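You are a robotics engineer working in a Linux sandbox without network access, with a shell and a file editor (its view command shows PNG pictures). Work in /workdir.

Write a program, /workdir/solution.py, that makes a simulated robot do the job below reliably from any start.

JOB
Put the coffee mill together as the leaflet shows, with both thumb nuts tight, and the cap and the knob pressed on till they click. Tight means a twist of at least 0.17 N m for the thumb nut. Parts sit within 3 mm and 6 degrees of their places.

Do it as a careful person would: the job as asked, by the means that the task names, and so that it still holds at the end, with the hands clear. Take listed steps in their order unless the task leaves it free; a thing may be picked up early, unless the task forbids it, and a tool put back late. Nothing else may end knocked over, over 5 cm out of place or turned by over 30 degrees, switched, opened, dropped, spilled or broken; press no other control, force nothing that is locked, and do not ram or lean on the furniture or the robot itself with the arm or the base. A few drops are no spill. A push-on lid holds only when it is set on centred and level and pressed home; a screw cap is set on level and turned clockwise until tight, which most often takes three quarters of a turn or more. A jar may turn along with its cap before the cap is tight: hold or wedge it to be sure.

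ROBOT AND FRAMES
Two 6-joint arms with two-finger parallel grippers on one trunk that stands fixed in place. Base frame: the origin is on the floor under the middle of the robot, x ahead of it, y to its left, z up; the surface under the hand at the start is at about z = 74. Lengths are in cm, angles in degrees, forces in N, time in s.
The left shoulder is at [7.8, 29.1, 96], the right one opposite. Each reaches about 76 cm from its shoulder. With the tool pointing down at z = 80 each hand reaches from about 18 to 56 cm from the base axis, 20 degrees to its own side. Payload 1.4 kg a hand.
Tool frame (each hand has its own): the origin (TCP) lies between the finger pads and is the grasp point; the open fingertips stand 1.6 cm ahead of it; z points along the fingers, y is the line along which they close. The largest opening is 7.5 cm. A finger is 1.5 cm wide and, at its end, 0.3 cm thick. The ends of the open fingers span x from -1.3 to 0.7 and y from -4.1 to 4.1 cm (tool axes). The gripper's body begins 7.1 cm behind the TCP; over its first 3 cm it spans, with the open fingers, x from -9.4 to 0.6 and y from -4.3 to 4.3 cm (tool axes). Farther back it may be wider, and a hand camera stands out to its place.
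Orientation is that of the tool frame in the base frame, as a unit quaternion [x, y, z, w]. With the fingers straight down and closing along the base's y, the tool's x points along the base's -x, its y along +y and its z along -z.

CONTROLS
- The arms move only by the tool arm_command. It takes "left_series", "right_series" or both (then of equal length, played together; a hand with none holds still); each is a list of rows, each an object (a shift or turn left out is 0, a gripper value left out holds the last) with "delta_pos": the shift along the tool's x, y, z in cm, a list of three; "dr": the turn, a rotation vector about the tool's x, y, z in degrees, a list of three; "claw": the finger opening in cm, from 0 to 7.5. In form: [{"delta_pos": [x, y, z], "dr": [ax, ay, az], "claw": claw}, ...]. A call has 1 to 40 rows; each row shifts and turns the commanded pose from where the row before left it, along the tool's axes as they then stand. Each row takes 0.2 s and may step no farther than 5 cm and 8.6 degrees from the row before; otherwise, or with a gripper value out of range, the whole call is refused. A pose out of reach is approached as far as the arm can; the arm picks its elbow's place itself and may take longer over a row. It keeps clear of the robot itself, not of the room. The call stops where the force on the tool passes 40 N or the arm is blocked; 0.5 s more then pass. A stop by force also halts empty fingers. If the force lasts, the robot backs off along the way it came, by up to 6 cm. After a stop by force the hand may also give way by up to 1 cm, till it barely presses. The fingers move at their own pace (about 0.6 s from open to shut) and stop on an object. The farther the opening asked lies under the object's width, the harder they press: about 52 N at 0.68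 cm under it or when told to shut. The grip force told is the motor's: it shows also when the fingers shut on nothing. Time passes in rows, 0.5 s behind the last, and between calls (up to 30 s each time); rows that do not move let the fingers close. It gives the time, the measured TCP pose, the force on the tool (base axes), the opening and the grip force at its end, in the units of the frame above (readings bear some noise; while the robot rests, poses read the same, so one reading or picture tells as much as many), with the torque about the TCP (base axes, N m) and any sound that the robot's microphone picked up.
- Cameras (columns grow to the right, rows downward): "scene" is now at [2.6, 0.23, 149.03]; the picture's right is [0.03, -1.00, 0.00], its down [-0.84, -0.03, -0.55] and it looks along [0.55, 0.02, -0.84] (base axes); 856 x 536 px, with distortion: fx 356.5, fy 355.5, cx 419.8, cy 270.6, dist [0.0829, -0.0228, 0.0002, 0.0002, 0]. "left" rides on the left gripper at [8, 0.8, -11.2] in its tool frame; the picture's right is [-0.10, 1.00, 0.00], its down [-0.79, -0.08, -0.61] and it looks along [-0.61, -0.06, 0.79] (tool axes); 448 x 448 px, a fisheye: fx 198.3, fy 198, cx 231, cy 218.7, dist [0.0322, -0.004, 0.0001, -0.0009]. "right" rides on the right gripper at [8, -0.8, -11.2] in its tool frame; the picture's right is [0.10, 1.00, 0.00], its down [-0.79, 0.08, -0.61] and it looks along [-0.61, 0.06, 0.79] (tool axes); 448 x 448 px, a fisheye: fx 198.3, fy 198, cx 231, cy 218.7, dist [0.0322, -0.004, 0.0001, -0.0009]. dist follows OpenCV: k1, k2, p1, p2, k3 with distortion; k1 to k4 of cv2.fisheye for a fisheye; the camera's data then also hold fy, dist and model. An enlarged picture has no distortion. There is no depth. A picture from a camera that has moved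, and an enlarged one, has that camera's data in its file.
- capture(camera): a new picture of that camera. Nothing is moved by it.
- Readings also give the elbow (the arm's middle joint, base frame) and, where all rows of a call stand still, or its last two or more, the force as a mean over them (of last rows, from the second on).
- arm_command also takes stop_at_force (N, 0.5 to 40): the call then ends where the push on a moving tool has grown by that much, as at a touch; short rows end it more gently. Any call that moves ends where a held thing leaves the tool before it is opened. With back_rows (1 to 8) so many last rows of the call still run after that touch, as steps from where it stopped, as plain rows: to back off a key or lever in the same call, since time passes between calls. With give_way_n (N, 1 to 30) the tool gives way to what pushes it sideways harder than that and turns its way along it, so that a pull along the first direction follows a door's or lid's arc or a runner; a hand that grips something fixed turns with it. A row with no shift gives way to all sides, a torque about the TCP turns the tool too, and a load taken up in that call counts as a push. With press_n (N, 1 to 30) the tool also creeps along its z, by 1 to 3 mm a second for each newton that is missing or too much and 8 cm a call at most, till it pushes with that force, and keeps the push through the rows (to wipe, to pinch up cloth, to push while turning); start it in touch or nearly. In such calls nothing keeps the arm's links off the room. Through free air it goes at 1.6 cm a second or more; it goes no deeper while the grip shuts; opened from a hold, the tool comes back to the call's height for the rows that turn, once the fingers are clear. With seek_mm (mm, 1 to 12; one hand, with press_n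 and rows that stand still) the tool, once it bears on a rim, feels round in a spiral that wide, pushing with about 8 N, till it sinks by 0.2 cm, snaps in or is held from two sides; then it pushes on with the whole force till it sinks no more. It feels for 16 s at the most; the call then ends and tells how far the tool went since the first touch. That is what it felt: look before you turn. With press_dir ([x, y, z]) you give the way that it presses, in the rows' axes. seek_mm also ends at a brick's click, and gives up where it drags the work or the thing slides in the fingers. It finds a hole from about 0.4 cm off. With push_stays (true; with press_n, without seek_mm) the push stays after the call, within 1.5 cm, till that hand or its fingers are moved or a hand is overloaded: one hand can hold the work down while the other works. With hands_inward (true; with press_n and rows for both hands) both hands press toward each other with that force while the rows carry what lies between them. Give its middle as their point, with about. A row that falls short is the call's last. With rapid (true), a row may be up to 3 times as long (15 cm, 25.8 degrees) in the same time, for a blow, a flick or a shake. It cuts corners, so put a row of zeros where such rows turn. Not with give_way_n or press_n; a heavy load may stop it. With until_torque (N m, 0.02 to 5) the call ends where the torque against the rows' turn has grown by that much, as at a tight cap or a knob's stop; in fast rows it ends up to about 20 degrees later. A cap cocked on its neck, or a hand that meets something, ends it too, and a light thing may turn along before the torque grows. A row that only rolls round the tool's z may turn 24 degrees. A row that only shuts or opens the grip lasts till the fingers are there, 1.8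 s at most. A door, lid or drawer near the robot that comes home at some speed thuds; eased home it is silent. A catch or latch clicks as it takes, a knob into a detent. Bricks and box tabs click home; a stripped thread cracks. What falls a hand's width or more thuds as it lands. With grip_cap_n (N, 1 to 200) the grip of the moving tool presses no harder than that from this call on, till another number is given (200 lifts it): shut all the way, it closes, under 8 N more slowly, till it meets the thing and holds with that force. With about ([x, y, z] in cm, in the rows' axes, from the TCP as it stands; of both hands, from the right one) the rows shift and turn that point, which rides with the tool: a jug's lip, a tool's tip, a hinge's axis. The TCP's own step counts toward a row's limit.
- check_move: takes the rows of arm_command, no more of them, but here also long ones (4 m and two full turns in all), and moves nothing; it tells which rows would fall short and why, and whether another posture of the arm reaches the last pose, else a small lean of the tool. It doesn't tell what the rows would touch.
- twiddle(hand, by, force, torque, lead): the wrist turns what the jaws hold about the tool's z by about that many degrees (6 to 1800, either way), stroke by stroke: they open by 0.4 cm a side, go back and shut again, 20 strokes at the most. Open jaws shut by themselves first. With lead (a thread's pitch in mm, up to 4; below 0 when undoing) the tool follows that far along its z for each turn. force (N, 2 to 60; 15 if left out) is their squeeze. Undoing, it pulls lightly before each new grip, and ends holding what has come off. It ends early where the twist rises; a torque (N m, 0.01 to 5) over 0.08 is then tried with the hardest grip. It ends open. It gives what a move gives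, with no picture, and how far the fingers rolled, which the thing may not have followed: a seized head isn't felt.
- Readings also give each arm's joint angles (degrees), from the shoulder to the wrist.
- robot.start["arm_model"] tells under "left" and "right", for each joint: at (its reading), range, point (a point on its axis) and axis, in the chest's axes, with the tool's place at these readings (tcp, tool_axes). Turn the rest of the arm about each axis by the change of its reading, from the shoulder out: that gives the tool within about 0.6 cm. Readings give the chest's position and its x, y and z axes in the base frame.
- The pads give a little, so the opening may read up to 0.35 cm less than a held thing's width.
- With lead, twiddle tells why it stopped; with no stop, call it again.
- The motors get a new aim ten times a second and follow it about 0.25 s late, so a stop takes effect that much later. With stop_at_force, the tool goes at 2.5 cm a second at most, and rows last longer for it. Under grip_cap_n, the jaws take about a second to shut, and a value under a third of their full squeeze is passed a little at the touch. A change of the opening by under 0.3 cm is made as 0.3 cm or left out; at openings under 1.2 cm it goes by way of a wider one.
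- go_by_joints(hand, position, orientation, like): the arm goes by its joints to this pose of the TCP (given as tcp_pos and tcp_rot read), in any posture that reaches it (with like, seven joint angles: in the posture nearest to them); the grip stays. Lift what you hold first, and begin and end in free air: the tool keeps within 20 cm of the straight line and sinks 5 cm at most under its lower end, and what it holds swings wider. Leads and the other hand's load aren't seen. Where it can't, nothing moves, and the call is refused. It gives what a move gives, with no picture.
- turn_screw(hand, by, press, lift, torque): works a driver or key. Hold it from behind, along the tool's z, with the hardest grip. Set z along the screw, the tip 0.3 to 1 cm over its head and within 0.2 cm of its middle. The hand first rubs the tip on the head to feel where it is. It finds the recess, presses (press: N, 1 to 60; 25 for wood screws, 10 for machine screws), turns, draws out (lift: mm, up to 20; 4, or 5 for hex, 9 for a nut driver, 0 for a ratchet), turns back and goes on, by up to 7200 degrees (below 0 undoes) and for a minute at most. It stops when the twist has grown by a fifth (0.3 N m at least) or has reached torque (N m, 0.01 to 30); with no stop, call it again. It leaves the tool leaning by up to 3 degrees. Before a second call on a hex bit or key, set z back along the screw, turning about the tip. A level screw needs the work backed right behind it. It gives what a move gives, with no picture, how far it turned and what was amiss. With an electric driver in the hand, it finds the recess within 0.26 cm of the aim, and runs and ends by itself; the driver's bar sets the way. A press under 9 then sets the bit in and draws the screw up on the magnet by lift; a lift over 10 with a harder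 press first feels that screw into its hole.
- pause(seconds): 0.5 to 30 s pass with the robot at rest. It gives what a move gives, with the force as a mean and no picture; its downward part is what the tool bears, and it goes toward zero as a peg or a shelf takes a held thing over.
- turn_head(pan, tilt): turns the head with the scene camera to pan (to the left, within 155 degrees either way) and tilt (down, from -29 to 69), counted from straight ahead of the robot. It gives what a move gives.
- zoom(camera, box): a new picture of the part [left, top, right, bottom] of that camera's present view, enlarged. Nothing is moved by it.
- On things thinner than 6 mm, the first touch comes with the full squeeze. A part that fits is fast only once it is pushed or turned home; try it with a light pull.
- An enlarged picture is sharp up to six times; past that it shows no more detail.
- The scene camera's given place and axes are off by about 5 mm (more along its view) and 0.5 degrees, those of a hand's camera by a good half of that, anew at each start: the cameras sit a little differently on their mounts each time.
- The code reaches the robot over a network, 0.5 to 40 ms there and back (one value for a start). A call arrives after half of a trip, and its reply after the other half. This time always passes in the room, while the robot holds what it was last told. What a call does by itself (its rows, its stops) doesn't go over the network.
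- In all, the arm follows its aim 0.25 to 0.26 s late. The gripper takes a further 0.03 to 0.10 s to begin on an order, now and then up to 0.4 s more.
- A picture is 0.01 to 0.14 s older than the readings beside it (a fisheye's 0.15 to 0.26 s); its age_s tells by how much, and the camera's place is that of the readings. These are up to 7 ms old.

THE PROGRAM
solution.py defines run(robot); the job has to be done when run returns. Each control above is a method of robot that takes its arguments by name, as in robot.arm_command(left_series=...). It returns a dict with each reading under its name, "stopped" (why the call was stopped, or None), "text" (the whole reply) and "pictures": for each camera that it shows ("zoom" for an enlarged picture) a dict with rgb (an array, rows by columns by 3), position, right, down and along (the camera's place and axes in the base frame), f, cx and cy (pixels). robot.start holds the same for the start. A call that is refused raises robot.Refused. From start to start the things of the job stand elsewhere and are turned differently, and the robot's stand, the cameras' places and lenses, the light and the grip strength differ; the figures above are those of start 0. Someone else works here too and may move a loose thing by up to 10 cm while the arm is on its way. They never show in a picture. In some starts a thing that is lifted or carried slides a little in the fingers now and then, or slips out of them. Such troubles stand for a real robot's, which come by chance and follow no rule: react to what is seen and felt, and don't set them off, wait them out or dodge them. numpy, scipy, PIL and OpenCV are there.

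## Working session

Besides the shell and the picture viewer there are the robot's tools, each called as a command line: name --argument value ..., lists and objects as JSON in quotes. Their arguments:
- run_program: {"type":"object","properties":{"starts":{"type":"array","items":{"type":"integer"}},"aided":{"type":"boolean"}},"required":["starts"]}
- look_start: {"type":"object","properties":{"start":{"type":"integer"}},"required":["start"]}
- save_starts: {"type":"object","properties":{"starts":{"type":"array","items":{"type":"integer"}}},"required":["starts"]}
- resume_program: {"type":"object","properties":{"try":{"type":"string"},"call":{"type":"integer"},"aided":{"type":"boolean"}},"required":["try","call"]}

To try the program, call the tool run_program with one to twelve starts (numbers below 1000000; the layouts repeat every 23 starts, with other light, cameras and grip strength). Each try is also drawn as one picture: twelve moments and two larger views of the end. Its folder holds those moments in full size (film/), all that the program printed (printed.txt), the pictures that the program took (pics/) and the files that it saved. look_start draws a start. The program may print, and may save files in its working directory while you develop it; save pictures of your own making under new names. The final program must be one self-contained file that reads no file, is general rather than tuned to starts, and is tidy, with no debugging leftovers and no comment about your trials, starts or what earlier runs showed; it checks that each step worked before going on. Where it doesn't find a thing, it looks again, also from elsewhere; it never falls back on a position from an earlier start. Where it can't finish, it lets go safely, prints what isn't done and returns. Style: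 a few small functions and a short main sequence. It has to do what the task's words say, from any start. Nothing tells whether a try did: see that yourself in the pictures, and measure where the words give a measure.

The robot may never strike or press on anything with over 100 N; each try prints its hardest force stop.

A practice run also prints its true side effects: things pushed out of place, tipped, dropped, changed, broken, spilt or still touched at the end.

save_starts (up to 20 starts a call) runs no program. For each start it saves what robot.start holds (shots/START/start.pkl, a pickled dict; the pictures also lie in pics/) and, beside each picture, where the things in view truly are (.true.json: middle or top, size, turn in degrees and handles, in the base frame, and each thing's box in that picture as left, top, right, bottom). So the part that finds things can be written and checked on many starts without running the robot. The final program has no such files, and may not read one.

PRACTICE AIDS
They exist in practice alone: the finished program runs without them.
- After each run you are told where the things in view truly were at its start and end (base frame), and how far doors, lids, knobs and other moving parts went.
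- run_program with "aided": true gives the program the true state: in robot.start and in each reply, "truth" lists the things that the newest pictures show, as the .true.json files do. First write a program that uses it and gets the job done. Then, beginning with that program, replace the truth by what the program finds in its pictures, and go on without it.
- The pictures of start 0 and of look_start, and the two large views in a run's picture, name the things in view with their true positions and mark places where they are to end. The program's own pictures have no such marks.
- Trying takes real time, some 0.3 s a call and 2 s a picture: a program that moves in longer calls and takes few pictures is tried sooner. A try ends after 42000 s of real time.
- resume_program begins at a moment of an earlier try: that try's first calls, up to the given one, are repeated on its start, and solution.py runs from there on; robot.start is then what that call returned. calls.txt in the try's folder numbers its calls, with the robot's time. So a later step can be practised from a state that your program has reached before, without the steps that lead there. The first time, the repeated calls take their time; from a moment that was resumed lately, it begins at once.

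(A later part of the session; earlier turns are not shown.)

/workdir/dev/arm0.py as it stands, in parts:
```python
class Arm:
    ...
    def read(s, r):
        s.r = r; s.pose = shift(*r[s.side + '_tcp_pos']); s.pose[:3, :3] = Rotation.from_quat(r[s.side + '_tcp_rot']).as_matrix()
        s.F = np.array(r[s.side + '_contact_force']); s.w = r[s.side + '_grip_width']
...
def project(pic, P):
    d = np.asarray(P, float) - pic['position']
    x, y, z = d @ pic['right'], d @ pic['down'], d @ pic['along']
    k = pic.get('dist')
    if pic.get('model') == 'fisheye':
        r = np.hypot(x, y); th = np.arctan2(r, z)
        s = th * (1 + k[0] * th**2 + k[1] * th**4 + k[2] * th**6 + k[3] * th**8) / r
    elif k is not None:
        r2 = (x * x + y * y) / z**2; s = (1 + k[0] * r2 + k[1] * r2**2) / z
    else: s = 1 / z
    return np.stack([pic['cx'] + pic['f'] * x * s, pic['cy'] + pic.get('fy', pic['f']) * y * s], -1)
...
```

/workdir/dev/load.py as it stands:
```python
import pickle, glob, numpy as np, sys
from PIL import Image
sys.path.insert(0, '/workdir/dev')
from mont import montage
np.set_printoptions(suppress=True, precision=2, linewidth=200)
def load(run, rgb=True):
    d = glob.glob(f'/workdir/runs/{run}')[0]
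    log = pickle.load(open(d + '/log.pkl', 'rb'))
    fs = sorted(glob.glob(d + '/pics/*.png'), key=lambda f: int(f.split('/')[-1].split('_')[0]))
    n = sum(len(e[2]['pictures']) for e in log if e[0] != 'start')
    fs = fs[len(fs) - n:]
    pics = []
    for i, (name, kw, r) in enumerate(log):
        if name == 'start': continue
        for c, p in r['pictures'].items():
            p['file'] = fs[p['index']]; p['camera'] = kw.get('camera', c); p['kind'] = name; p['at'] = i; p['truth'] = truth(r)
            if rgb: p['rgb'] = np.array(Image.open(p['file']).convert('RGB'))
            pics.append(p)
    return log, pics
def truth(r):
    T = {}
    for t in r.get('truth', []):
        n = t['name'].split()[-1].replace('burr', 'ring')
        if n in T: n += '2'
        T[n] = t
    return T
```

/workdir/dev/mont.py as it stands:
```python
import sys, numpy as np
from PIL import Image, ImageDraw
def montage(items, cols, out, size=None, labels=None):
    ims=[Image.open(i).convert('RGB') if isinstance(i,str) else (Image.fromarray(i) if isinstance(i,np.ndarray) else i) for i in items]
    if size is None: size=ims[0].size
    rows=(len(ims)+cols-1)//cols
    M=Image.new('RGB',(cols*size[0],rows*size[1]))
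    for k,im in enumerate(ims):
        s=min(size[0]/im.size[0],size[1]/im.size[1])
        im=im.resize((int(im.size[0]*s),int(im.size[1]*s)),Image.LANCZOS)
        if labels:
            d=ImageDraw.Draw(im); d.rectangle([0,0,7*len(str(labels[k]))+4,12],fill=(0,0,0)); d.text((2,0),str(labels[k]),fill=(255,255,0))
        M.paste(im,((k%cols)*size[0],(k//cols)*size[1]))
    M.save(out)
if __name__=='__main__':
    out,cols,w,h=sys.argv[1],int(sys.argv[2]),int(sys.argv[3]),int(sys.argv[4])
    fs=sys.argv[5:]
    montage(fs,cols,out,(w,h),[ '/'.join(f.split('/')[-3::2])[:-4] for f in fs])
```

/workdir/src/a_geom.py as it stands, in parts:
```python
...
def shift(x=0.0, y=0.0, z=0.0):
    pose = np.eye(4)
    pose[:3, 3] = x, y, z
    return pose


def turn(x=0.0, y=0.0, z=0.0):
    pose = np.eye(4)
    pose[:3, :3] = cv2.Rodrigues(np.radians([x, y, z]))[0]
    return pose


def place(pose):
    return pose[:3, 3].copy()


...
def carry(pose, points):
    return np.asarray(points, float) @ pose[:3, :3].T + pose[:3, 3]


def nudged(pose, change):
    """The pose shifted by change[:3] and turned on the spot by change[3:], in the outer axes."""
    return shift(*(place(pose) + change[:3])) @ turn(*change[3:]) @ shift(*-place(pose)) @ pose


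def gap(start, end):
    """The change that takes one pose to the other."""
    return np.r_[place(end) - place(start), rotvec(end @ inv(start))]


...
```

View /workdir/tmp/a.png

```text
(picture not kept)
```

```bash
cd /workdir; cat > src/b_shapes.py <<'EOF'
# ---------------------------------------------------------------- shapes; a model is a list of (shape, pose)


def spaced(start, end, step):
    count = int(norm(end - start) / step + 0.613)
    return start + np.outer((np.arange(count) + 0.5) / max(count, 1), end - start)


class Turned:
    """A solid of revolution about z. Its (radius, z) corners run from the bottom inside, out, up and back in."""

    def __init__(self, corners, soft=()):
        self.start = np.array(corners, float) + np.outer(np.arange(len(corners)), [0, 1e-4])
        self.end = np.roll(self.start, -1, axis=0)
        self.normal = (self.end - self.start) @ [[0, -1], [1, 0]]
        self.sharp = ~np.isin(np.arange(len(corners)), soft)
        angles = np.linspace(0, 2 * np.pi, 12, endpoint=False)
        self.corners = np.array([(r * np.cos(a), r * np.sin(a), z) for r, z in corners for a in angles])

    def edges(self, eye, step):
        """Rows of point and direction along the creases and the outline that face the eye."""
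        found, away, side = [], norm(eye[:2]), np.arctan2(eye[1], eye[0])
        for k, (r, z) in enumerate(self.start):
            angles = np.linspace(0, 2 * np.pi, int(2 * np.pi * r / step), endpoint=False)
            cos, sin, one = np.cos(angles + side), np.sin(angles + side), np.ones(len(angles))
            before, after = self.normal[[k - 1, k]] @ [away * np.cos(angles) - r, (eye[2] - z) * one] > 0
            found.append(np.c_[r * cos, r * sin, z * one, -sin, cos, 0 * one][(before != after) | after & self.sharp[k]])
            graze = (r - (eye[2] - z) * self.normal[k, 1] / self.normal[k, 0]) / away
            if abs(graze) < 1 and self.normal[k, 0] > 0.01:
                for angle in side + np.arccos(graze), side - np.arccos(graze):
                    lift = np.array([[np.cos(angle), np.sin(angle), 0], [0, 0, 1]])
                    points = spaced(self.start[k] @ lift, self.end[k] @ lift, step)
                    found.append(np.c_[points, 0 * points + (self.end[k] - self.start[k]) @ lift])
        return np.vstack(found)

    def hides(self, points, rays):
        """Whether each ray, from its point on, passes through the surface."""
        (r0, z0), (r1, z1) = self.start.T[:, :, None], self.end.T[:, :, None]
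        slope = (r1 - r0) / (z1 - z0)
        radius, growth = r0 + slope * (points[:, 2] - z0), slope * rays[:, 2]
        a = (rays[:, :2]**2).sum(1) - growth**2
        b = (rays[:, :2] * points[:, :2]).sum(1) - radius * growth
        square = b**2 - a * ((points[:, :2]**2).sum(1) - radius**2)
        way = (-b + np.multiply.outer([-1, 1], np.sqrt(np.abs(square)))) / a
        z = points[:, 2] + way * rays[:, 2]
        return ((square > 0) & (way > 0) & ((z - z0) * (z - z1) <= 0)).any((0, 1))


class Block:
    """A convex solid, given by its corners."""

    def __init__(self, corners):
        self.corners = np.array(corners, float)
        hull = ConvexHull(self.corners)
        self.planes = hull.equations
        self.creases = [(i, j, self.corners[np.delete(hull.simplices[i], k)])
                        for (i, k), j in np.ndenumerate(hull.neighbors)
                        if i < j and self.planes[i, :3] @ self.planes[j, :3] < 0.99]

    def edges(self, eye, step):
        found, facing = [np.zeros((0, 6))], self.planes @ np.r_[eye, 1] > 0
        for i, j, (start, end) in self.creases:
            if facing[i] or facing[j]:
                points = spaced(start, end, step)
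                found.append(np.hstack([points, 0 * points + end - start]))
        return np.vstack(found)

    def hides(self, points, rays):
        closing = rays @ self.planes[:, :3].T + 1e-12
        way = -(points @ self.planes[:, :3].T + self.planes[:, 3]) / closing
        return np.where(closing < 0, way, 0).max(1).clip(0) < np.where(closing > 0, way, np.inf).min(1)


def turned(corners, soft=(), x=0.0, y=0.0):
    return [(Turned(corners, soft), shift(x, y))]


def tube(inner, outer, bottom, top, x=0.0, y=0.0):
    return turned([(inner, bottom), (outer, bottom), (outer, top), (inner, top)], x=x, y=y)


def box(xs, ys, zs):
    return [(Block(list(itertools.product(xs, ys, zs))), np.eye(4))]


def posed(model, pose):
    return [(shape, pose @ local) for shape, local in model]


def outline(model, eye, step, others=()):
    """Points and directions along those edges of a model that neither it nor the others hide."""
    rows = [(shape.edges(carry(inv(pose), eye), step), pose) for shape, pose in model]
    points = np.vstack([carry(pose, row[:, :3]) for row, pose in rows])
    directions = np.vstack([row[:, 3:] @ pose[:3, :3].T for row, pose in rows])
    for shape, pose in [*model, *others]:
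        rays = (eye - points) / norm(eye - points, axis=1)[:, None]
        seen = ~shape.hides(carry(inv(pose), points + 0.05 * rays), rays @ pose[:3, :3])
        points, directions = points[seen], directions[seen]
    return points, directions / norm(directions, axis=1)[:, None]


def corners(model):
    return np.vstack([carry(pose, shape.corners) for shape, pose in model])


EOF
cat > src/d_fit.py <<'EOF'
# ---------------------------------------------------------------- fitting a model to the edges in pictures


def camera_pose(data):
    return np.r_[np.c_[data["right"], data["down"], data["along"], data["position"]], [[0, 0, 0, 1]]]


class Picture:
    """A picture without distortion, and the pose of its camera."""

    def __init__(self, data, pose=None):
        self.rgb, self.f, self.centre = data["rgb"], data["f"], np.array([data["cx"], data["cy"]])
        self.pose = camera_pose(data) if pose is None else pose
        self.size = np.array(self.rgb.shape[1::-1])
        self.smooth = cv2.GaussianBlur(self.rgb.astype(np.float32), (0, 0), 0.8)
        self.grain = max(0.4, np.median(norm(self.smooth[::5, 2::5] - self.smooth[::5, :-2:5], axis=2)) / 2)

    def pixels(self, points):
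        local = carry(inv(self.pose), points)
        return self.centre + self.f * local[..., :2] / np.maximum(local[..., 2:], 0.1)

    def on_level(self, pixels, z):
        rays = (np.asarray(pixels) - self.centre) / self.f @ self.pose[:3, :2].T + self.pose[:3, 2]
        return place(self.pose) + rays * (z - self.pose[2, 3]) / rays[..., 2:]

    def scale(self, point):
        return self.f / max(carry(inv(self.pose), point)[2], 1.0)

    def trace(self, model, pose, others, step):
        """A model's edge pixels, their normals, and how the pixels move with a change of the pose."""
        points, directions = outline(posed(model, pose), place(self.pose), step / self.scale(place(pose)), others)
        pixels = self.pixels(points)
        inside = ((pixels > 2) & (pixels < self.size - 3)).all(1)
        points, directions, pixels = points[inside], directions[inside], pixels[inside]
        normals = (self.pixels(points + 1e-3 * directions) - pixels) @ [[0, 1], [-1, 0]]
        moves = [axis + 0 * points for axis in np.eye(3)] + [np.cross(np.radians(axis), points - place(pose)) for axis in np.eye(3)]
        flow = np.stack([self.pixels(points + 1e-3 * move) - pixels for move in moves], -1) * 1e3
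        return pixels, normals / (norm(normals, axis=1)[:, None] + 1e-12), flow

    def edges_across(self, pixels, normals, reach):
        """Offsets and strengths (0 to 1) of the picture's edges along each normal."""
        offsets = np.arange(-reach - 4.0, reach + 5)
        spots = (pixels[:, None, None] + normals[:, None, None] * offsets[:, None]
                 + (normals @ [[0, 1], [-1, 0]])[:, None, None] * np.linspace(-3, 3, 5)[:, None, None])
        strips = cv2.remap(self.smooth, spots.reshape(len(pixels), -1, 2).astype(np.float32), None, cv2.INTER_CUBIC,
                           borderMode=cv2.BORDER_REPLICATE).reshape(len(pixels), 5, -1, 3)
        across = norm(np.gradient(strips.mean(1), axis=1), axis=2)
        along = norm(strips[:, 3:].mean(1) - strips[:, :2].mean(1), axis=2)[:, 4:-4] / 4.5
        before, here, after = across[:, 3:-5], across[:, 4:-4], across[:, 5:-3]
        clear = (here - 2 * along - 0.5 * np.minimum(across[:, 1:-7], across[:, 7:-1]) - 0.3 * self.grain).clip(0)
        strength = ((here > before) & (here >= after)) * clear / (clear + 1.5 * self.grain)
        return offsets[4:-4] + 0.5 * (after - before) / (2 * here - before - after).clip(1e-3), strength

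    def edge_maps(self, low, high, cell):
        """For eight directions, how edgy each cell of a part of the picture is."""
        fine = max(1.0, cell / 3)
        size = np.maximum(((high - low) / fine).astype(int), 8)
        part = cv2.warpAffine(cv2.GaussianBlur(self.smooth, (0, 0), 0.7 * fine), np.c_[np.eye(2), -low] / fine,
                              tuple(size), borderMode=cv2.BORDER_REPLICATE)
        down, right = np.gradient(part, axis=(0, 1))
        angles = np.arange(8, dtype=np.float32) * np.pi / 8
        steep = np.array([norm(right * np.cos(a) + down * np.sin(a), axis=2) for a in angles])
        clear = (steep - 2 * np.roll(steep, 4, 0) - ndimage.grey_opening(steep, (1, 7, 7)) - 0.5 * self.grain).clip(0)
        return clear / (clear + 1.0 + self.grain), fine


def search(model, pose, picture, spread, others=()):
    """The rough pose, within about twice the spread, at which most of a model's edges show in the picture."""
    size = np.ptp(picture.pixels(corners(posed(model, pose))), axis=0).clip(20, 500).mean()
    pixels, normals, flow = picture.trace(model, pose, others, max(2.0, size / 25))
    if len(pixels) < 10:
        return pose
    margin = (2.5 * norm(flow * spread, axis=2).max(0) + 0.1 * size).clip(0, 250)
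    low, cell = (pixels.min(0) - margin).clip(0), max(1.0, size / 70)
    maps, fine = picture.edge_maps(low, np.minimum(pixels.max(0) + margin, picture.size), cell)
    layers = np.round(np.arctan2(normals[:, 1], normals[:, 0]) * 8 / np.pi).astype(int) % 8
    stir = np.einsum("nki,nkj->ij", flow * spread, flow * spread) / len(pixels)
    random, best = np.random.default_rng(0), np.zeros((1, 6))
    for wander, slack in (1e3, 4), (4, 2), (2, 1), (1, 0.5):
        width = 2 * int(slack * cell / fine * 0.6) + 1
        wide = ndimage.uniform_filter(ndimage.maximum_filter(maps, (1, width, width)), (1, width, width))
        wide -= 0.7 * ndimage.uniform_filter(wide, (1, 4 * width + 9, 4 * width + 9))
        steps = random.multivariate_normal(np.zeros(6), inv(np.eye(6) + 4 * stir / (wander * cell)**2), 4000)
        tries = np.r_[best, np.resize(best, steps.shape) + steps * (1 if wander > 4 else 0.7)]
        spots = ((pixels - low)[:, :, None] + flow * spread @ tries.T) / fine + 0.5
        rows, columns = spots[:, 1].clip(0, wide.shape[1] - 1).astype(int), spots[:, 0].clip(0, wide.shape[2] - 1).astype(int)
        scores = wide[layers[:, None], rows, columns].mean(0) - 0.002 * (tries**2).sum(1)
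        best = tries[np.argsort(-scores)[:int(20 * slack)]]
    return nudged(pose, best[0] * spread)


@dataclass
class Fit:
    pose: np.ndarray
    share: float


def refine(model, pose, pictures, spread, others=(), expected=None, reach=6):
    """Draws a model's edges onto the pictures'. The fit's share tells how many of them were found."""
    expected, share = pose if expected is None else expected, 0.0
    stiffness = np.diag(np.maximum(spread, 1e-4)**-2.0)
    for blurs in np.geomspace(reach / 2, 0.7, 18).reshape(3, 6):
        traces = [(picture, *picture.trace(model, pose, others, 4)) for picture in pictures]
        found = [(*picture.edges_across(pixels, normals, reach), np.einsum("nk,nkj->nj", normals, flow))
                 for picture, pixels, normals, flow in traces if len(pixels) > 5]
        if not found:
            return Fit(pose, 0.0)
        offsets, strength, slopes = (np.vstack(column) for column in zip(*found))
        change, pull = np.zeros(6), gap(pose, expected)
        for blur in np.repeat(blurs, 3):
            miss = offsets - (slopes @ change)[:, None]
            weights = strength * np.exp(-0.5 * (miss / blur)**2)
            weights /= weights.sum(1, keepdims=True) + 0.25
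            normal = 0.3 * slopes.T * weights.sum(1) @ slopes + stiffness
            change = np.linalg.solve(normal, 0.3 * slopes.T @ (weights * offsets).sum(1) + stiffness @ pull)
        pose, share = nudged(pose, change), (2 * strength * np.exp(-0.5 * miss**2)).max(1).clip(0, 1).mean()
    return Fit(pose, float(share))


def locate(model, pose, picture, spread, others=()):
    spread = np.asarray(spread, float)
    return refine(model, search(model, pose, picture, spread, others), [picture], spread, others, pose)


EOF
cat > dev/pm.py <<'EOF'
# parametric models for measuring
import sys; sys.path.insert(0,'/workdir/dev')
from load import *
for f in ('a_geom','b_shapes','d_fit'): exec(open(f'/workdir/src/{f}.py').read())
def pm(a): return (-a,a)
def case(w=6.0,top=9.7,th=1.0,b=5.2,bw=6.0,bt=0.8,ow=2.7,ot=5.0,r1=2.27,r2=2.1,cz=0.15,s=4.6,sr=0.3,st=11.5,sc=0.1,sz=0.15,lw=2.3,l0=5.9,l1=7.7):
    stud=[(0,top),(sr,top),(sr,st-sz),(sr-sc,st),(0,st)]
    return (box(pm(w),pm(w),(top-th,top))+box(pm(bw),pm(bw),(0,bt))+box(pm(b),pm(b),(ot,top-th))+box((-b,-ow),pm(b),(bt,ot))+box((ow,b),pm(b),(bt,ot))
      +box(pm(ow),(b-0.6,b),(bt,ot))+turned([(r1,top),(0,top+.01)])+turned(stud,(2,),s,s)+turned(stud,(2,),-s,-s)+box(pm(lw),(-b-0.01,-b+0.3),(l0,l1)))
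def shaft(rc=0.7,zc=1.0,z0=2.0,R=1.25,z1=2.7,r2=0.6,z2=4.6,r=0.4,z3=11.0,q=0.3,z4=12.4,rp=0.24):
    return (turned([(0,zc),(rc,zc),(rc,z0),(R,z0),(R,z1),(r2,z2),(r,z2),(r,z3),(0,z3)])+box(pm(q),pm(q),(z3,z4))+turned([(0,z4),(rp,z4),(rp,13.3),(rp-.08,13.4),(0,13.4)],(2,)))
def holder(w=3.0,h=2.0): return box(pm(w),pm(w),(0,h))
def ring(R=2.05,r=1.65,h=2.8,z0=0.1): return turned([(r,0),(R-0.1,0),(R,z0),(R,h),(r,h),(1.2,1.4)],(0,5))
def hopper(R=3.3,r=3.05,h=4.6,z2=3.0,rn=2.15,z1=1.0,L=7.6,w=1.05,t=0.3,s=6.5,rh=0.36,hr=0.85,hi=0.45,hz=4.0,bw=0.25):
    m=(turned([(1.6,0),(rn,0),(rn,z1),(R,z2),(R,h),(r,h),(r,z2),(1.6,z1)],(0,2,3,6,7))+box((rn-.2,L),pm(w),(0,t))+box((-L,-rn+.2),pm(w),(0,t))
      +turned([(rh,t),(0,t+.01)],x=s)+turned([(rh,t),(0,t+.01)],x=-s)+turned([(hi,hz-1),(hr,hz-1),(hr,hz),(hi,hz)],(0,1)))
    return posed(m,turn(z=45))
def lid(R=3.4,z0=0.3,z1=0.7,rb=1.1,h=1.7,r=0.46): return turned([(r,0),(2.9,0),(2.9,z0),(R,z0),(R,z1),(rb,z1),(rb,h),(r,h)],(0,))
def spacer(R=0.9,r=0.47,h=1.0): return turned([(r,0),(R,0),(R,h),(r,h)],(0,))
def nut(R=1.17,r=0.31,h=1.4,z0=0.3,rc=0.7): return turned([(r,0),(rc,0),(rc,z0),(R,z0),(R,h),(r,h)],(0,))
def cap(R=0.8,z1=1.1,r2=0.65,z2=1.55,r3=0.3,h=1.8): return turned([(0,0),(R,0),(R,z1),(r2,z2),(r3,h),(0,h)],(3,4))
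def knob(r0=0.7,r1=1.0,z1=1.2,R=1.4,z2=2.0,z3=2.8,r4=0.9,h=3.4): return turned([(0,0),(r0,0),(r1,z1),(R,z2),(R,z3),(r4,h),(0,h)],(2,3))
def crank(b=0.9,h=1.2,q=0.34,w=0.6,z0=0.2,z1=0.8,L=8.2,R=1.1,d0=0.0,d1=0.9,rp=0.25,top=2.1):
    return (box(pm(b),pm(b),(0,h))+box(pm(q),pm(q),(h-.3,h+0.002))+box((b-.2,L-R+.3),pm(w),(z0,z1))+turned([(0,d0),(R,d0),(R,d1),(rp,d1),(rp,top-.1),(rp-.08,top),(0,top)],(4,),x=L))
def drawer(w=2.6,h=3.9,t=0.4,yb=6.1,yf=-3.9,pw=3.2,pt=0.6,ph=4.4,p0=0.0,kr=0.8,k0=-6.1,k1=-5.2,kz=2.2):
    return (box(pm(w),(yf-.2,yb),(0,h))+box(pm(w-t),(yf+t,yb-t),(h-.3,h+.002))+box(pm(pw),(yf-pt,yf),(p0,ph))+posed(tube(0,kr,-k1,-k0),shift(z=kz)@turn(x=90)))
def true_pose(n,t):
    T=shift(*t['centre'][:2],t['foot_top_z'][0])@turn(z=t['yaw'])
    return T@shift(-4.2) if n=='crank' else T
def draw(pic,model,pose,others=(),k=1,crop=True,step=3,flip=True):
    im=cv2.resize(pic.rgb,None,fx=k,fy=k,interpolation=cv2.INTER_CUBIC)
    im=(255*(im/255.)**0.7).astype(np.uint8)
    px=pic.trace(model,pose,others,step)[0]
    for u in px: cv2.circle(im,tuple(np.round(((u+.5)*k-.5)*16).astype(int)),10,(0,255,0),-1,cv2.LINE_AA,4)
    if crop and len(px):
        lo=np.maximum(px.min(0)-15,0).astype(int)*k; hi=(px.max(0)+15).astype(int)*k; im=im[lo[1]:hi[1],lo[0]:hi[0]]
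    return im[::-1,::-1].copy() if flip and pic.size[0]==448 else im
def views(part):
    out=[]
    for s in (0,23,46):
        log,pics=load(f'006_start{s}',False)
        for p in pics:
            kw=log[p['at']-1][1]
            if kw.get('part')==part and 'truth' in kw: out.append((p,kw['truth'],s))
    for s in range(1,13):
        log,pics=load(f'005_start{s}',False)
        T=dict(truth(log[0][2])); 
        for e in log[1:]: T.update(truth(e[2]))
        for t in [t for n,t in truth(log[pics[0]['at']][2]).items() if n.strip('2')==part]:
            best=min(pics[7:],key=lambda p: norm(np.array([p['cx'],p['cy']])+p['f']*(lambda l:l[:2]/l[2])(carry(inv(camera_pose(p)),t['centre']))-[428,268]))
            out.append((best,t,s))
    for p,t,s in out: p['rgb']=np.array(Image.open(p['file']).convert('RGB'))
    return out
EOF
cat > dev/t1.py <<'EOF'
from pm import *
import time
ims=[];lab=[]
for n in sys.argv[1:]:
    V=views(n); m=globals()[n]()
    for p,t,s in ([V[0],V[1],V[-1]] if n!='case' else [V[0],V[4],V[5]]):
        pic=Picture(p); t0=time.time()
        f=locate(m,true_pose(n,t),pic,[.6,.6,.6,3,3,3] if p['camera']!='scene' else [.6,.6,.1,.5,.5,2])
        ims.append(draw(pic,m,f.pose,k=3)); lab.append(f'{n} {f.share:.2f} {time.time()-t0:.2f}s')
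montage(ims,6,'/workdir/tmp/a.png',(330,330),lab)
EOF
cd dev; python3 t1.py case shaft ring hopper lid spacer nut cap knob crank drawer
```

```text
(no output)
```

View /workdir/tmp/a.png

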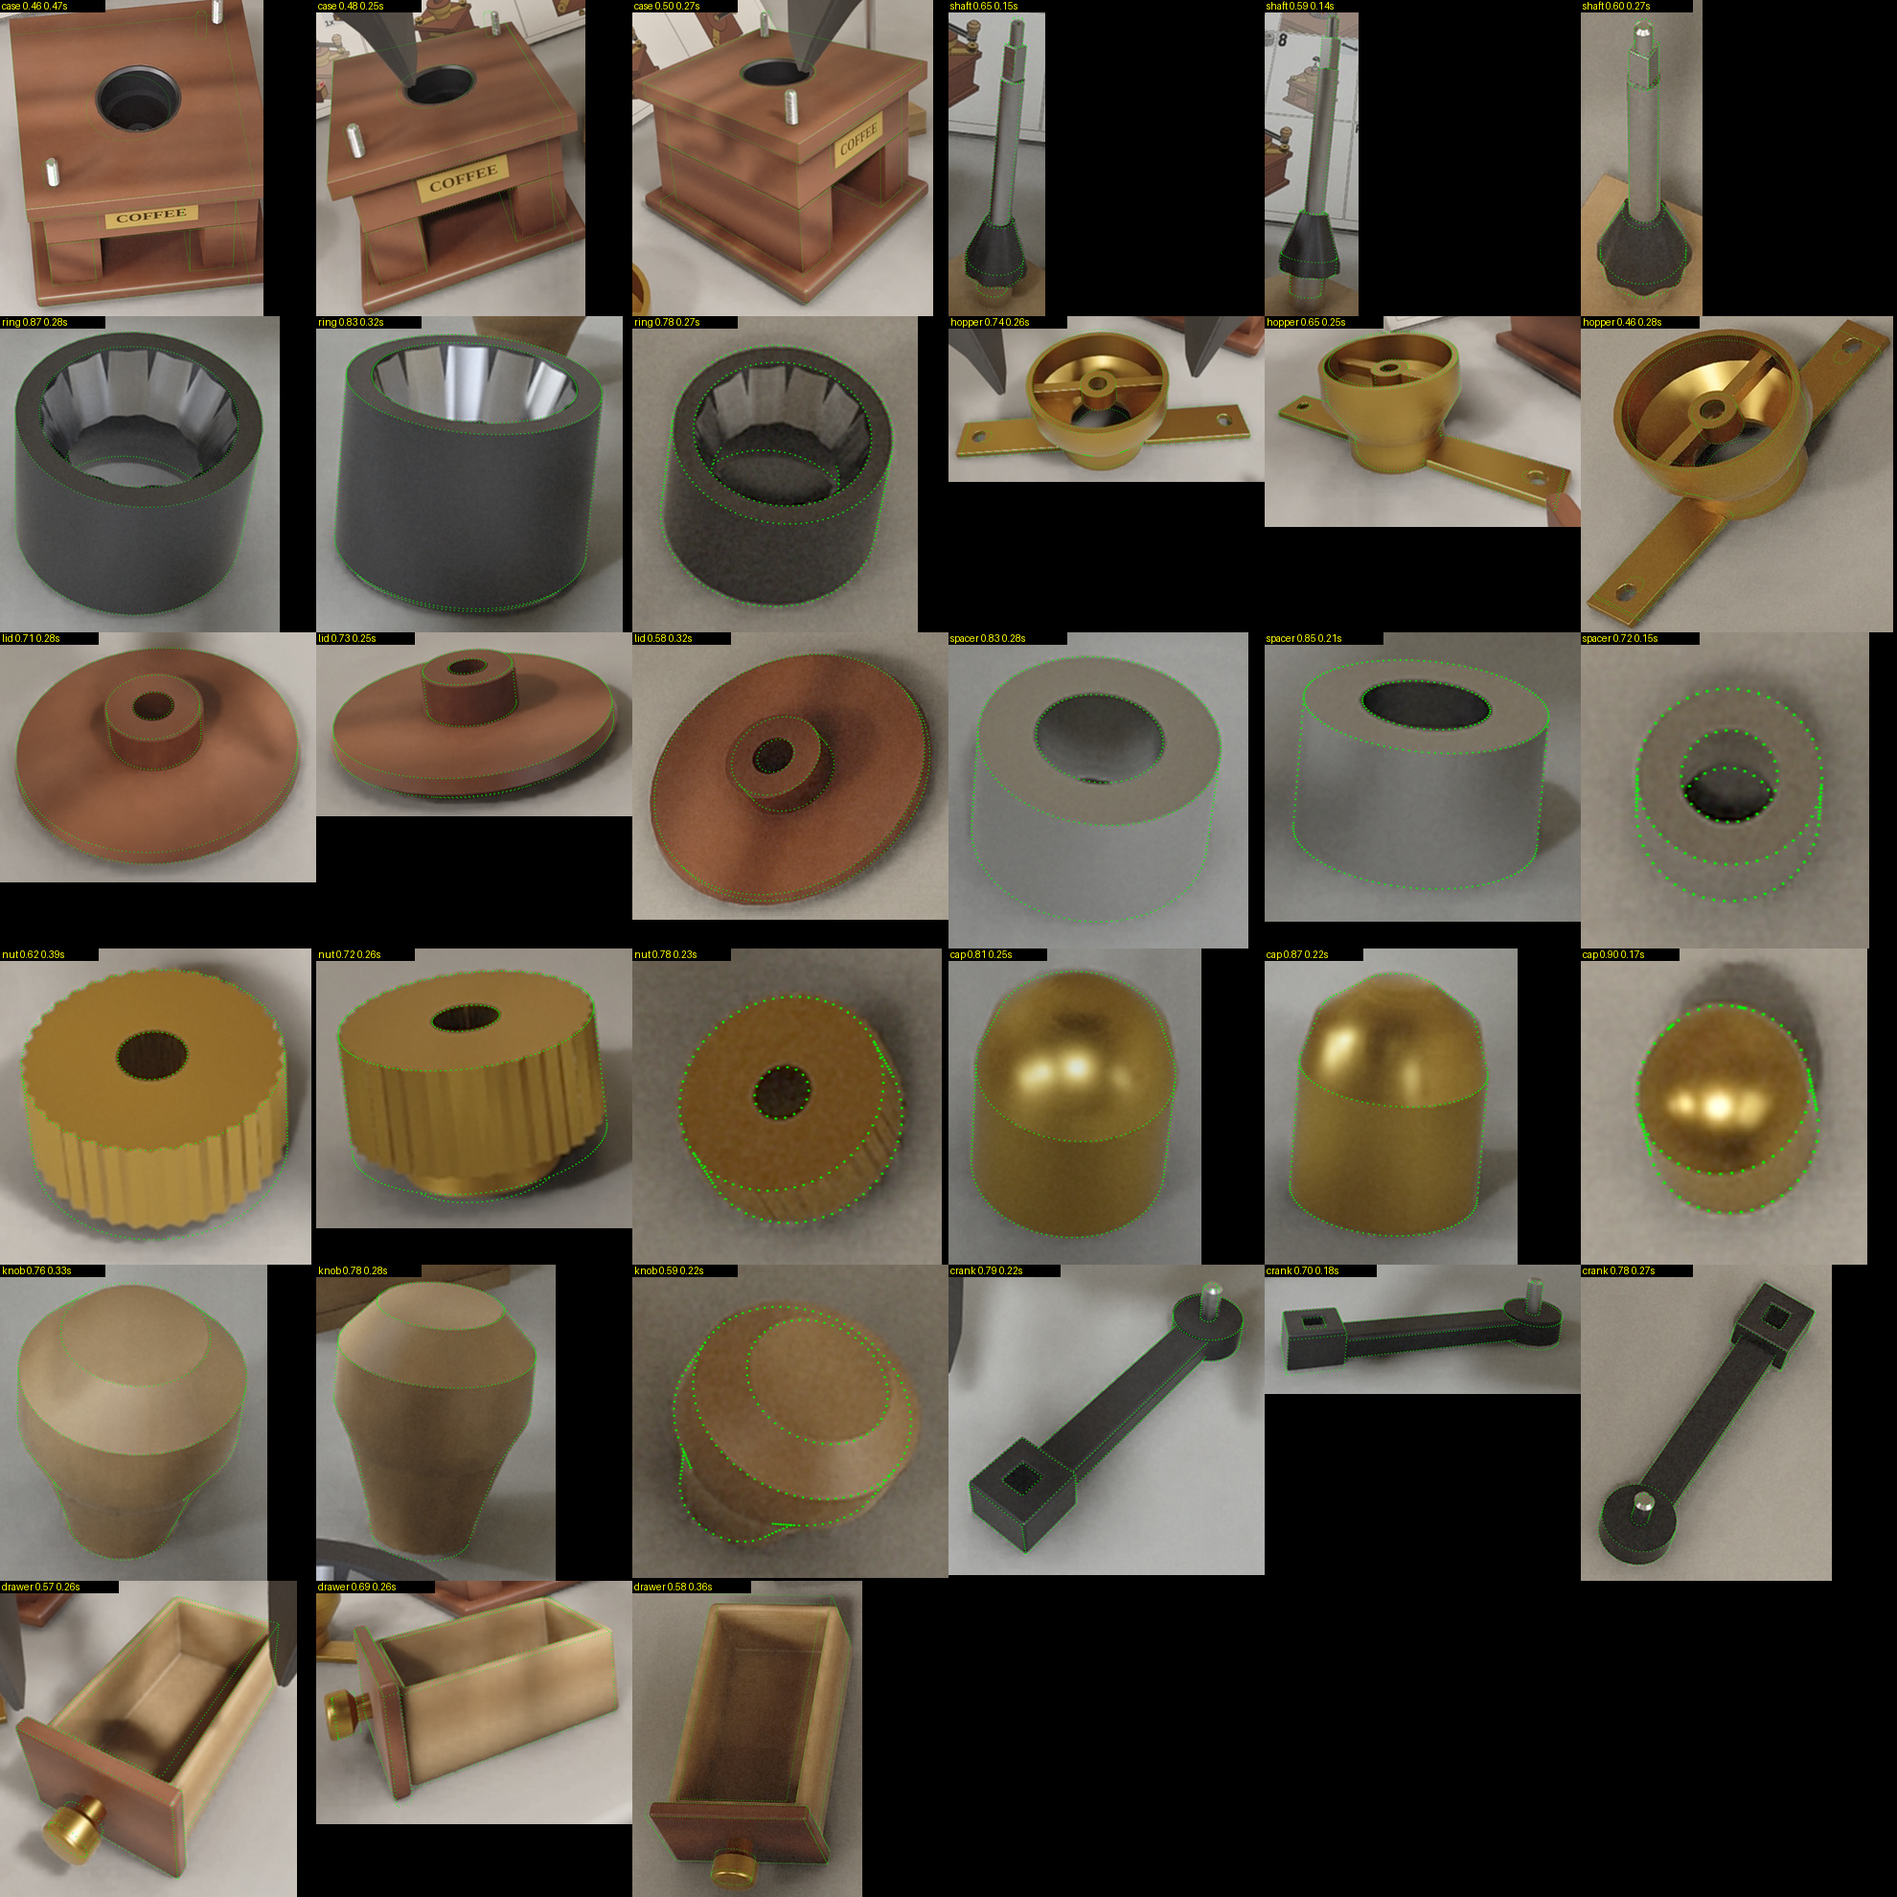

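```bash
cd /workdir
cd dev; cat > bundle.py <<'EOF'
from pm import *
import inspect, json, os
from scipy.optimize import least_squares
PAR=json.load(open('par.json')) if os.path.exists('par.json') else {}
def params(n):
    d={k:v.default for k,v in inspect.signature(globals()[n]).parameters.items()}
    d.update({k:v for k,v in PAR.get(n,{}).items() if k in d}); return d
def calib():
    obs={}
    for n in ('ring','lid','spacer','nut','cap','knob','hopper'):
        m=globals()[n](**params(n))
        for p,t,s in views(n):
            if p['camera']!='scene': continue
            pic=Picture(p); T=true_pose(n,t); f=locate(m,T,pic,[.8,.8,.4,.5,.5,1])
            mid=[0,0,t['size'][2]*.6]
            if f.share>0.5: obs.setdefault(s,[]).append((carry(T,mid),carry(inv(pic.pose)@f.pose,mid),pic.pose))
    C={}
    for s,o in obs.items():
        def res(x):
            return np.concatenate([(lambda a:(a[:2]/a[2]-l[:2]/l[2])*85)(carry(inv(nudged(c,x)),P)) for P,l,c in o])
        r=least_squares(res,np.zeros(6),loss='soft_l1',f_scale=0.05); C[s]=r.x; print(s,len(o),r.x,np.abs(r.fun).max().round(3))
    pickle.dump(C,open('cam.pkl','wb'))
def bundle(n,rounds=3):
    C=pickle.load(open('cam.pkl','rb')); fn=globals()[n]; d=params(n); K=list(d); x=np.array([d[k] for k in K]); x0=x.copy()
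    V=[]
    for p,t,s in views(n):
        if p['camera']=='scene':
            if s not in C: continue
            V.append([Picture(p,nudged(camera_pose(p),C[s])),true_pose(n,t),np.array([.15,.15,.03,.05,.05,.7]) if n!='shaft' else np.array([.2,.2,.03,2,2,1]),None])
        else: V.append([Picture(p),true_pose(n,t),np.array([1,1,1,3,3,3.]),None])
    if n=='case': V=V[:-12:4]+V[-12:]
    mk=lambda x: fn(**dict(zip(K,x)))
    for rd in range(rounds):
        m=mk(x)
        for v in V: v[3]=locate(m,v[1],v[0],v[2]).pose
        for blur in (4,3,2.5,2,1.5,1.2,1,.8,.8):
            m=mk(x); ms=[mk(x+1e-5*e) for e in np.eye(len(x))]; N=len(x)
            H=np.zeros((N+6*len(V),)*2); g=np.zeros(len(H)); H[:N,:N]=np.eye(N)/.1**2; sh=[]
            for i,(pic,T0,sp,T) in enumerate(V):
                oth=posed(holder(),shift(z=-1)@T0) if n=='shaft' else ()
                px,nr,fl=pic.trace(m,T,oth,4); off,st=pic.edges_across(px,nr,8)
                cols=[]
                for mm in ms:
                    q=pic.trace(mm,T,oth,4)[0]
                    c=((q-px)*nr).sum(1)/1e-5 if q.shape==px.shape else np.zeros(len(px))
                    if q.shape!=px.shape or np.abs(c).max()>3000:
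                        from scipy.spatial import cKDTree
                        dd,j=cKDTree(q).query(px); c=np.where(dd<0.03,((q[j]-px)*nr).sum(1)/1e-5,0)
                    cols.append(c)
                J=np.c_[np.array(cols).T,np.einsum('nk,nkj->nj',nr,fl)]
                w=st*np.exp(-.5*(off/blur)**2); sh.append((2*st*np.exp(-.5*off**2)).max(1).clip(0,1).mean()); w/=w.sum(1,keepdims=True)+.25
                ix=np.r_[:N,N+6*i:N+6*i+6]
                H[np.ix_(ix,ix)]+=.3*J.T*w.sum(1)@J; g[ix]+=.3*J.T@(w*off).sum(1)
                H[ix[N:],ix[N:]]+=sp**-2.; g[ix[N:]]+=gap(T,T0)/sp**2
            dx=np.linalg.solve(H,g); x=x+dx[:N]
            for i,v in enumerate(V): v[3]=nudged(v[3],dx[N+6*i:N+6*i+6])
    print(n,' '.join(f'{k}={v:.3f}' for k,v in zip(K,x)),'share',np.round(np.percentile(sh,[0,25,50,100]),2),flush=True)
    P=json.load(open('par.json')) if os.path.exists('par.json') else {}
    P[n]=dict(zip(K,x.round(4).tolist())); json.dump(P,open('par.json','w'))
if __name__=='__main__':
    for n in sys.argv[1:]:
        if n=='calib': PAR.update(json.load(open('par.json')) if os.path.exists('par.json') else {}); calib()
        else: bundle(n,2)
EOF
sed -i 's/def nut(R=1.17,r=0.31,h=1.4,z0=0.3/def nut(R=1.17,r=0.31,h=1.4,z0=0.4/; s/(r,h),(1.2,1.4)\],(0,5))/(r,h),(1.2,1.4)],(0,1,5))/' pm.py
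export OMP_NUM_THREADS=1; time python3 bundle.py calib; (python3 bundle.py ring lid spacer nut cap knob hopper > o1.txt 2>&1 & python3 bundle.py case crank > o2.txt 2>&1; wait); cat o1.txt o2.txt
```

```text
1 8 [-0.13 -0.12 -0.56 -0.16 -0.08 -0.24] 0.068
2 8 [ 0.42 -0.56  0.27 -0.17 -0.13 -0.27] 0.195
3 8 [-0.01  0.26 -0.18  0.4  -0.55  0.1 ] 0.067
4 8 [ 0.11 -0.73  0.22  0.1   0.33 -0.01] 0.221
5 8 [-0.2  -0.24  0.16  0.04  0.06 -0.17] 0.099
6 8 [-0.74 -0.24  1.32  0.01 -0.14 -0.01] 0.132
7 7 [-0.11 -0.14  0.35 -0.15  0.27  0.52] 0.082
8 8 [-0.19  0.01 -1.    0.08 -0.56 -0.59] 0.058
9 8 [-1.46  0.47 -0.15 -0.67 -0.35  0.06] 0.048
10 8 [-0.04 -0.2  -0.35 -0.13 -0.31 -0.25] 0.161
11 8 [ 0.21 -0.17  0.7   0.36  0.6   0.52] 0.174
12 8 [ 0.08 -0.22  0.03  0.65 -0.19 -0.05] 0.14
ring R=2.015 r=1.635 h=2.869 z0=0.192 share [0.76 0.83 0.86 0.93]
lid R=3.506 z0=0.296 z1=0.722 rb=1.198 h=1.726 r=0.505 share [0.83 0.85 0.85 0.93]
spacer R=0.896 r=0.479 h=1.022 share [0.72 0.79 0.84 0.91]
nut R=1.210 r=0.326 h=1.391 z0=0.412 rc=0.731 share [0.67 0.89 0.95 0.99]
cap R=0.785 z1=1.095 r2=0.710 z2=1.451 r3=0.333 h=1.771 share [0.84 0.9  0.91 0.97]
knob r0=0.774 r1=1.007 z1=0.915 R=1.445 z2=1.954 z3=2.829 r4=0.897 h=3.436 share [0.79 0.88 0.9  0.97]
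hopper R=3.288 r=3.294 h=4.594 z2=2.451 rn=2.498 z1=1.254 L=8.171 w=1.091 t=0.361 s=6.650 rh=0.026 hr=0.947 hi=0.484 hz=3.997 bw=0.250 share [0.74 0.81 0.83 0.86]
case w=6.384 top=9.227 th=1.111 b=5.618 bw=6.567 bt=0.876 ow=2.815 ot=4.909 r1=2.176 r2=2.100 cz=0.150 s=4.836 sr=0.271 st=10.983 sc=0.084 sz=0.140 lw=2.433 l0=5.695 l1=7.242 share [0.51 0.68 0.74 0.89]
crank b=0.887 h=1.138 q=0.344 w=0.576 z0=0.036 z1=0.712 L=8.212 R=1.087 d0=-0.029 d1=0.876 rp=0.291 top=2.078 share [0.72 0.82 0.87 0.92]
real	0m14.589s
user	0m13.753s
sys	0m0.828s
```

```bash
cd /workdir/dev; python3 - <<'EOF'
import json
P=json.load(open('par.json'))
P['case']={k:round(v*1.04,3) for k,v in P['case'].items()}; P['case'].update(sr=.3)
P['hopper'].update(R=3.45,r=3.2,L=8.4,s=7.07,rh=.36,w=1.1)
json.dump(P,open('par.json','w'))
EOF
export OMP_NUM_THREADS=1; (python3 bundle.py hopper drawer shaft > o1.txt 2>&1 & python3 bundle.py case > o2.txt 2>&1; wait); python3 bundle.py calib | awk '{print $NF}' | tr '\n' ' ';  (python3 bundle.py ring lid spacer nut cap knob hopper drawer > o1.txt 2>&1 & python3 bundle.py case crank shaft > o2.txt 2>&1; wait); cat o1.txt o2.txt
cat > t1.py <<'EOF'
from bundle import *
ims=[];lab=[]
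for a in sys.argv[1:]:
    n,i=a.split(':'); V=views(n); m=globals()[n](**params(n))
    p,t,s=V[int(i)]
    pic=Picture(p)
    f=locate(m,true_pose(n,t),pic,[.6,.6,.6,3,3,3] if p['camera']!='scene' else [.6,.6,.6,.5,.5,2])
    ims.append(draw(pic,m,f.pose,k=2)); lab.append(f'{n} {f.share:.2f}')
montage(ims,3,'/workdir/tmp/a.png',(640,600),lab)
EOF
python3 t1.py case:0 case:5 case:25 hopper:1 drawer:0 drawer:1
```

```text
0.055 0.057 0.047 0.044 0.042 0.044 0.087 0.062 0.05 0.055 0.058 0.058 ring R=2.016 r=1.635 h=2.870 z0=0.190 share [0.76 0.83 0.85 0.93]
lid R=3.504 z0=0.280 z1=0.706 rb=1.198 h=1.710 r=0.505 share [0.82 0.85 0.86 0.93]
spacer R=0.896 r=0.479 h=1.022 share [0.72 0.79 0.84 0.91]
nut R=1.209 r=0.326 h=1.390 z0=0.411 rc=0.731 share [0.67 0.88 0.94 0.99]
cap R=0.785 z1=1.096 r2=0.710 z2=1.452 r3=0.333 h=1.772 share [0.85 0.89 0.91 0.97]
knob r0=0.775 r1=0.993 z1=0.873 R=1.446 z2=1.955 z3=2.829 r4=0.897 h=3.436 share [0.82 0.88 0.9  0.96]
hopper R=3.593 r=3.287 h=4.592 z2=2.985 rn=2.498 z1=1.246 L=8.167 w=1.091 t=0.357 s=7.082 rh=0.378 hr=0.947 hi=0.484 hz=3.995 bw=0.250 share [0.83 0.84 0.88 0.91]
drawer w=2.743 h=3.593 t=0.329 yb=6.062 yf=-3.666 pw=3.144 pt=0.612 ph=4.293 p0=0.058 kr=0.868 k0=-6.064 k1=-5.205 kz=2.083 share [0.7  0.77 0.79 0.89]
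case w=6.631 top=9.341 th=1.138 b=5.820 bw=6.794 bt=0.736 ow=2.914 ot=4.897 r1=2.360 r2=2.184 cz=0.156 s=5.022 sr=0.285 st=11.143 sc=0.061 sz=0.133 lw=2.519 l0=5.695 l1=7.297 share [0.72 0.79 0.83 0.94]
crank b=0.887 h=1.136 q=0.344 w=0.576 z0=0.038 z1=0.713 L=8.211 R=1.087 d0=-0.024 d1=0.881 rp=0.291 top=2.083 share [0.73 0.82 0.87 0.92]
shaft rc=0.893 zc=2.503 z0=2.694 R=1.373 z1=2.701 r2=0.546 z2=5.130 r=0.444 z3=11.214 q=0.288 z4=12.466 rp=0.245 share [0.67 0.77 0.79 0.83]
```

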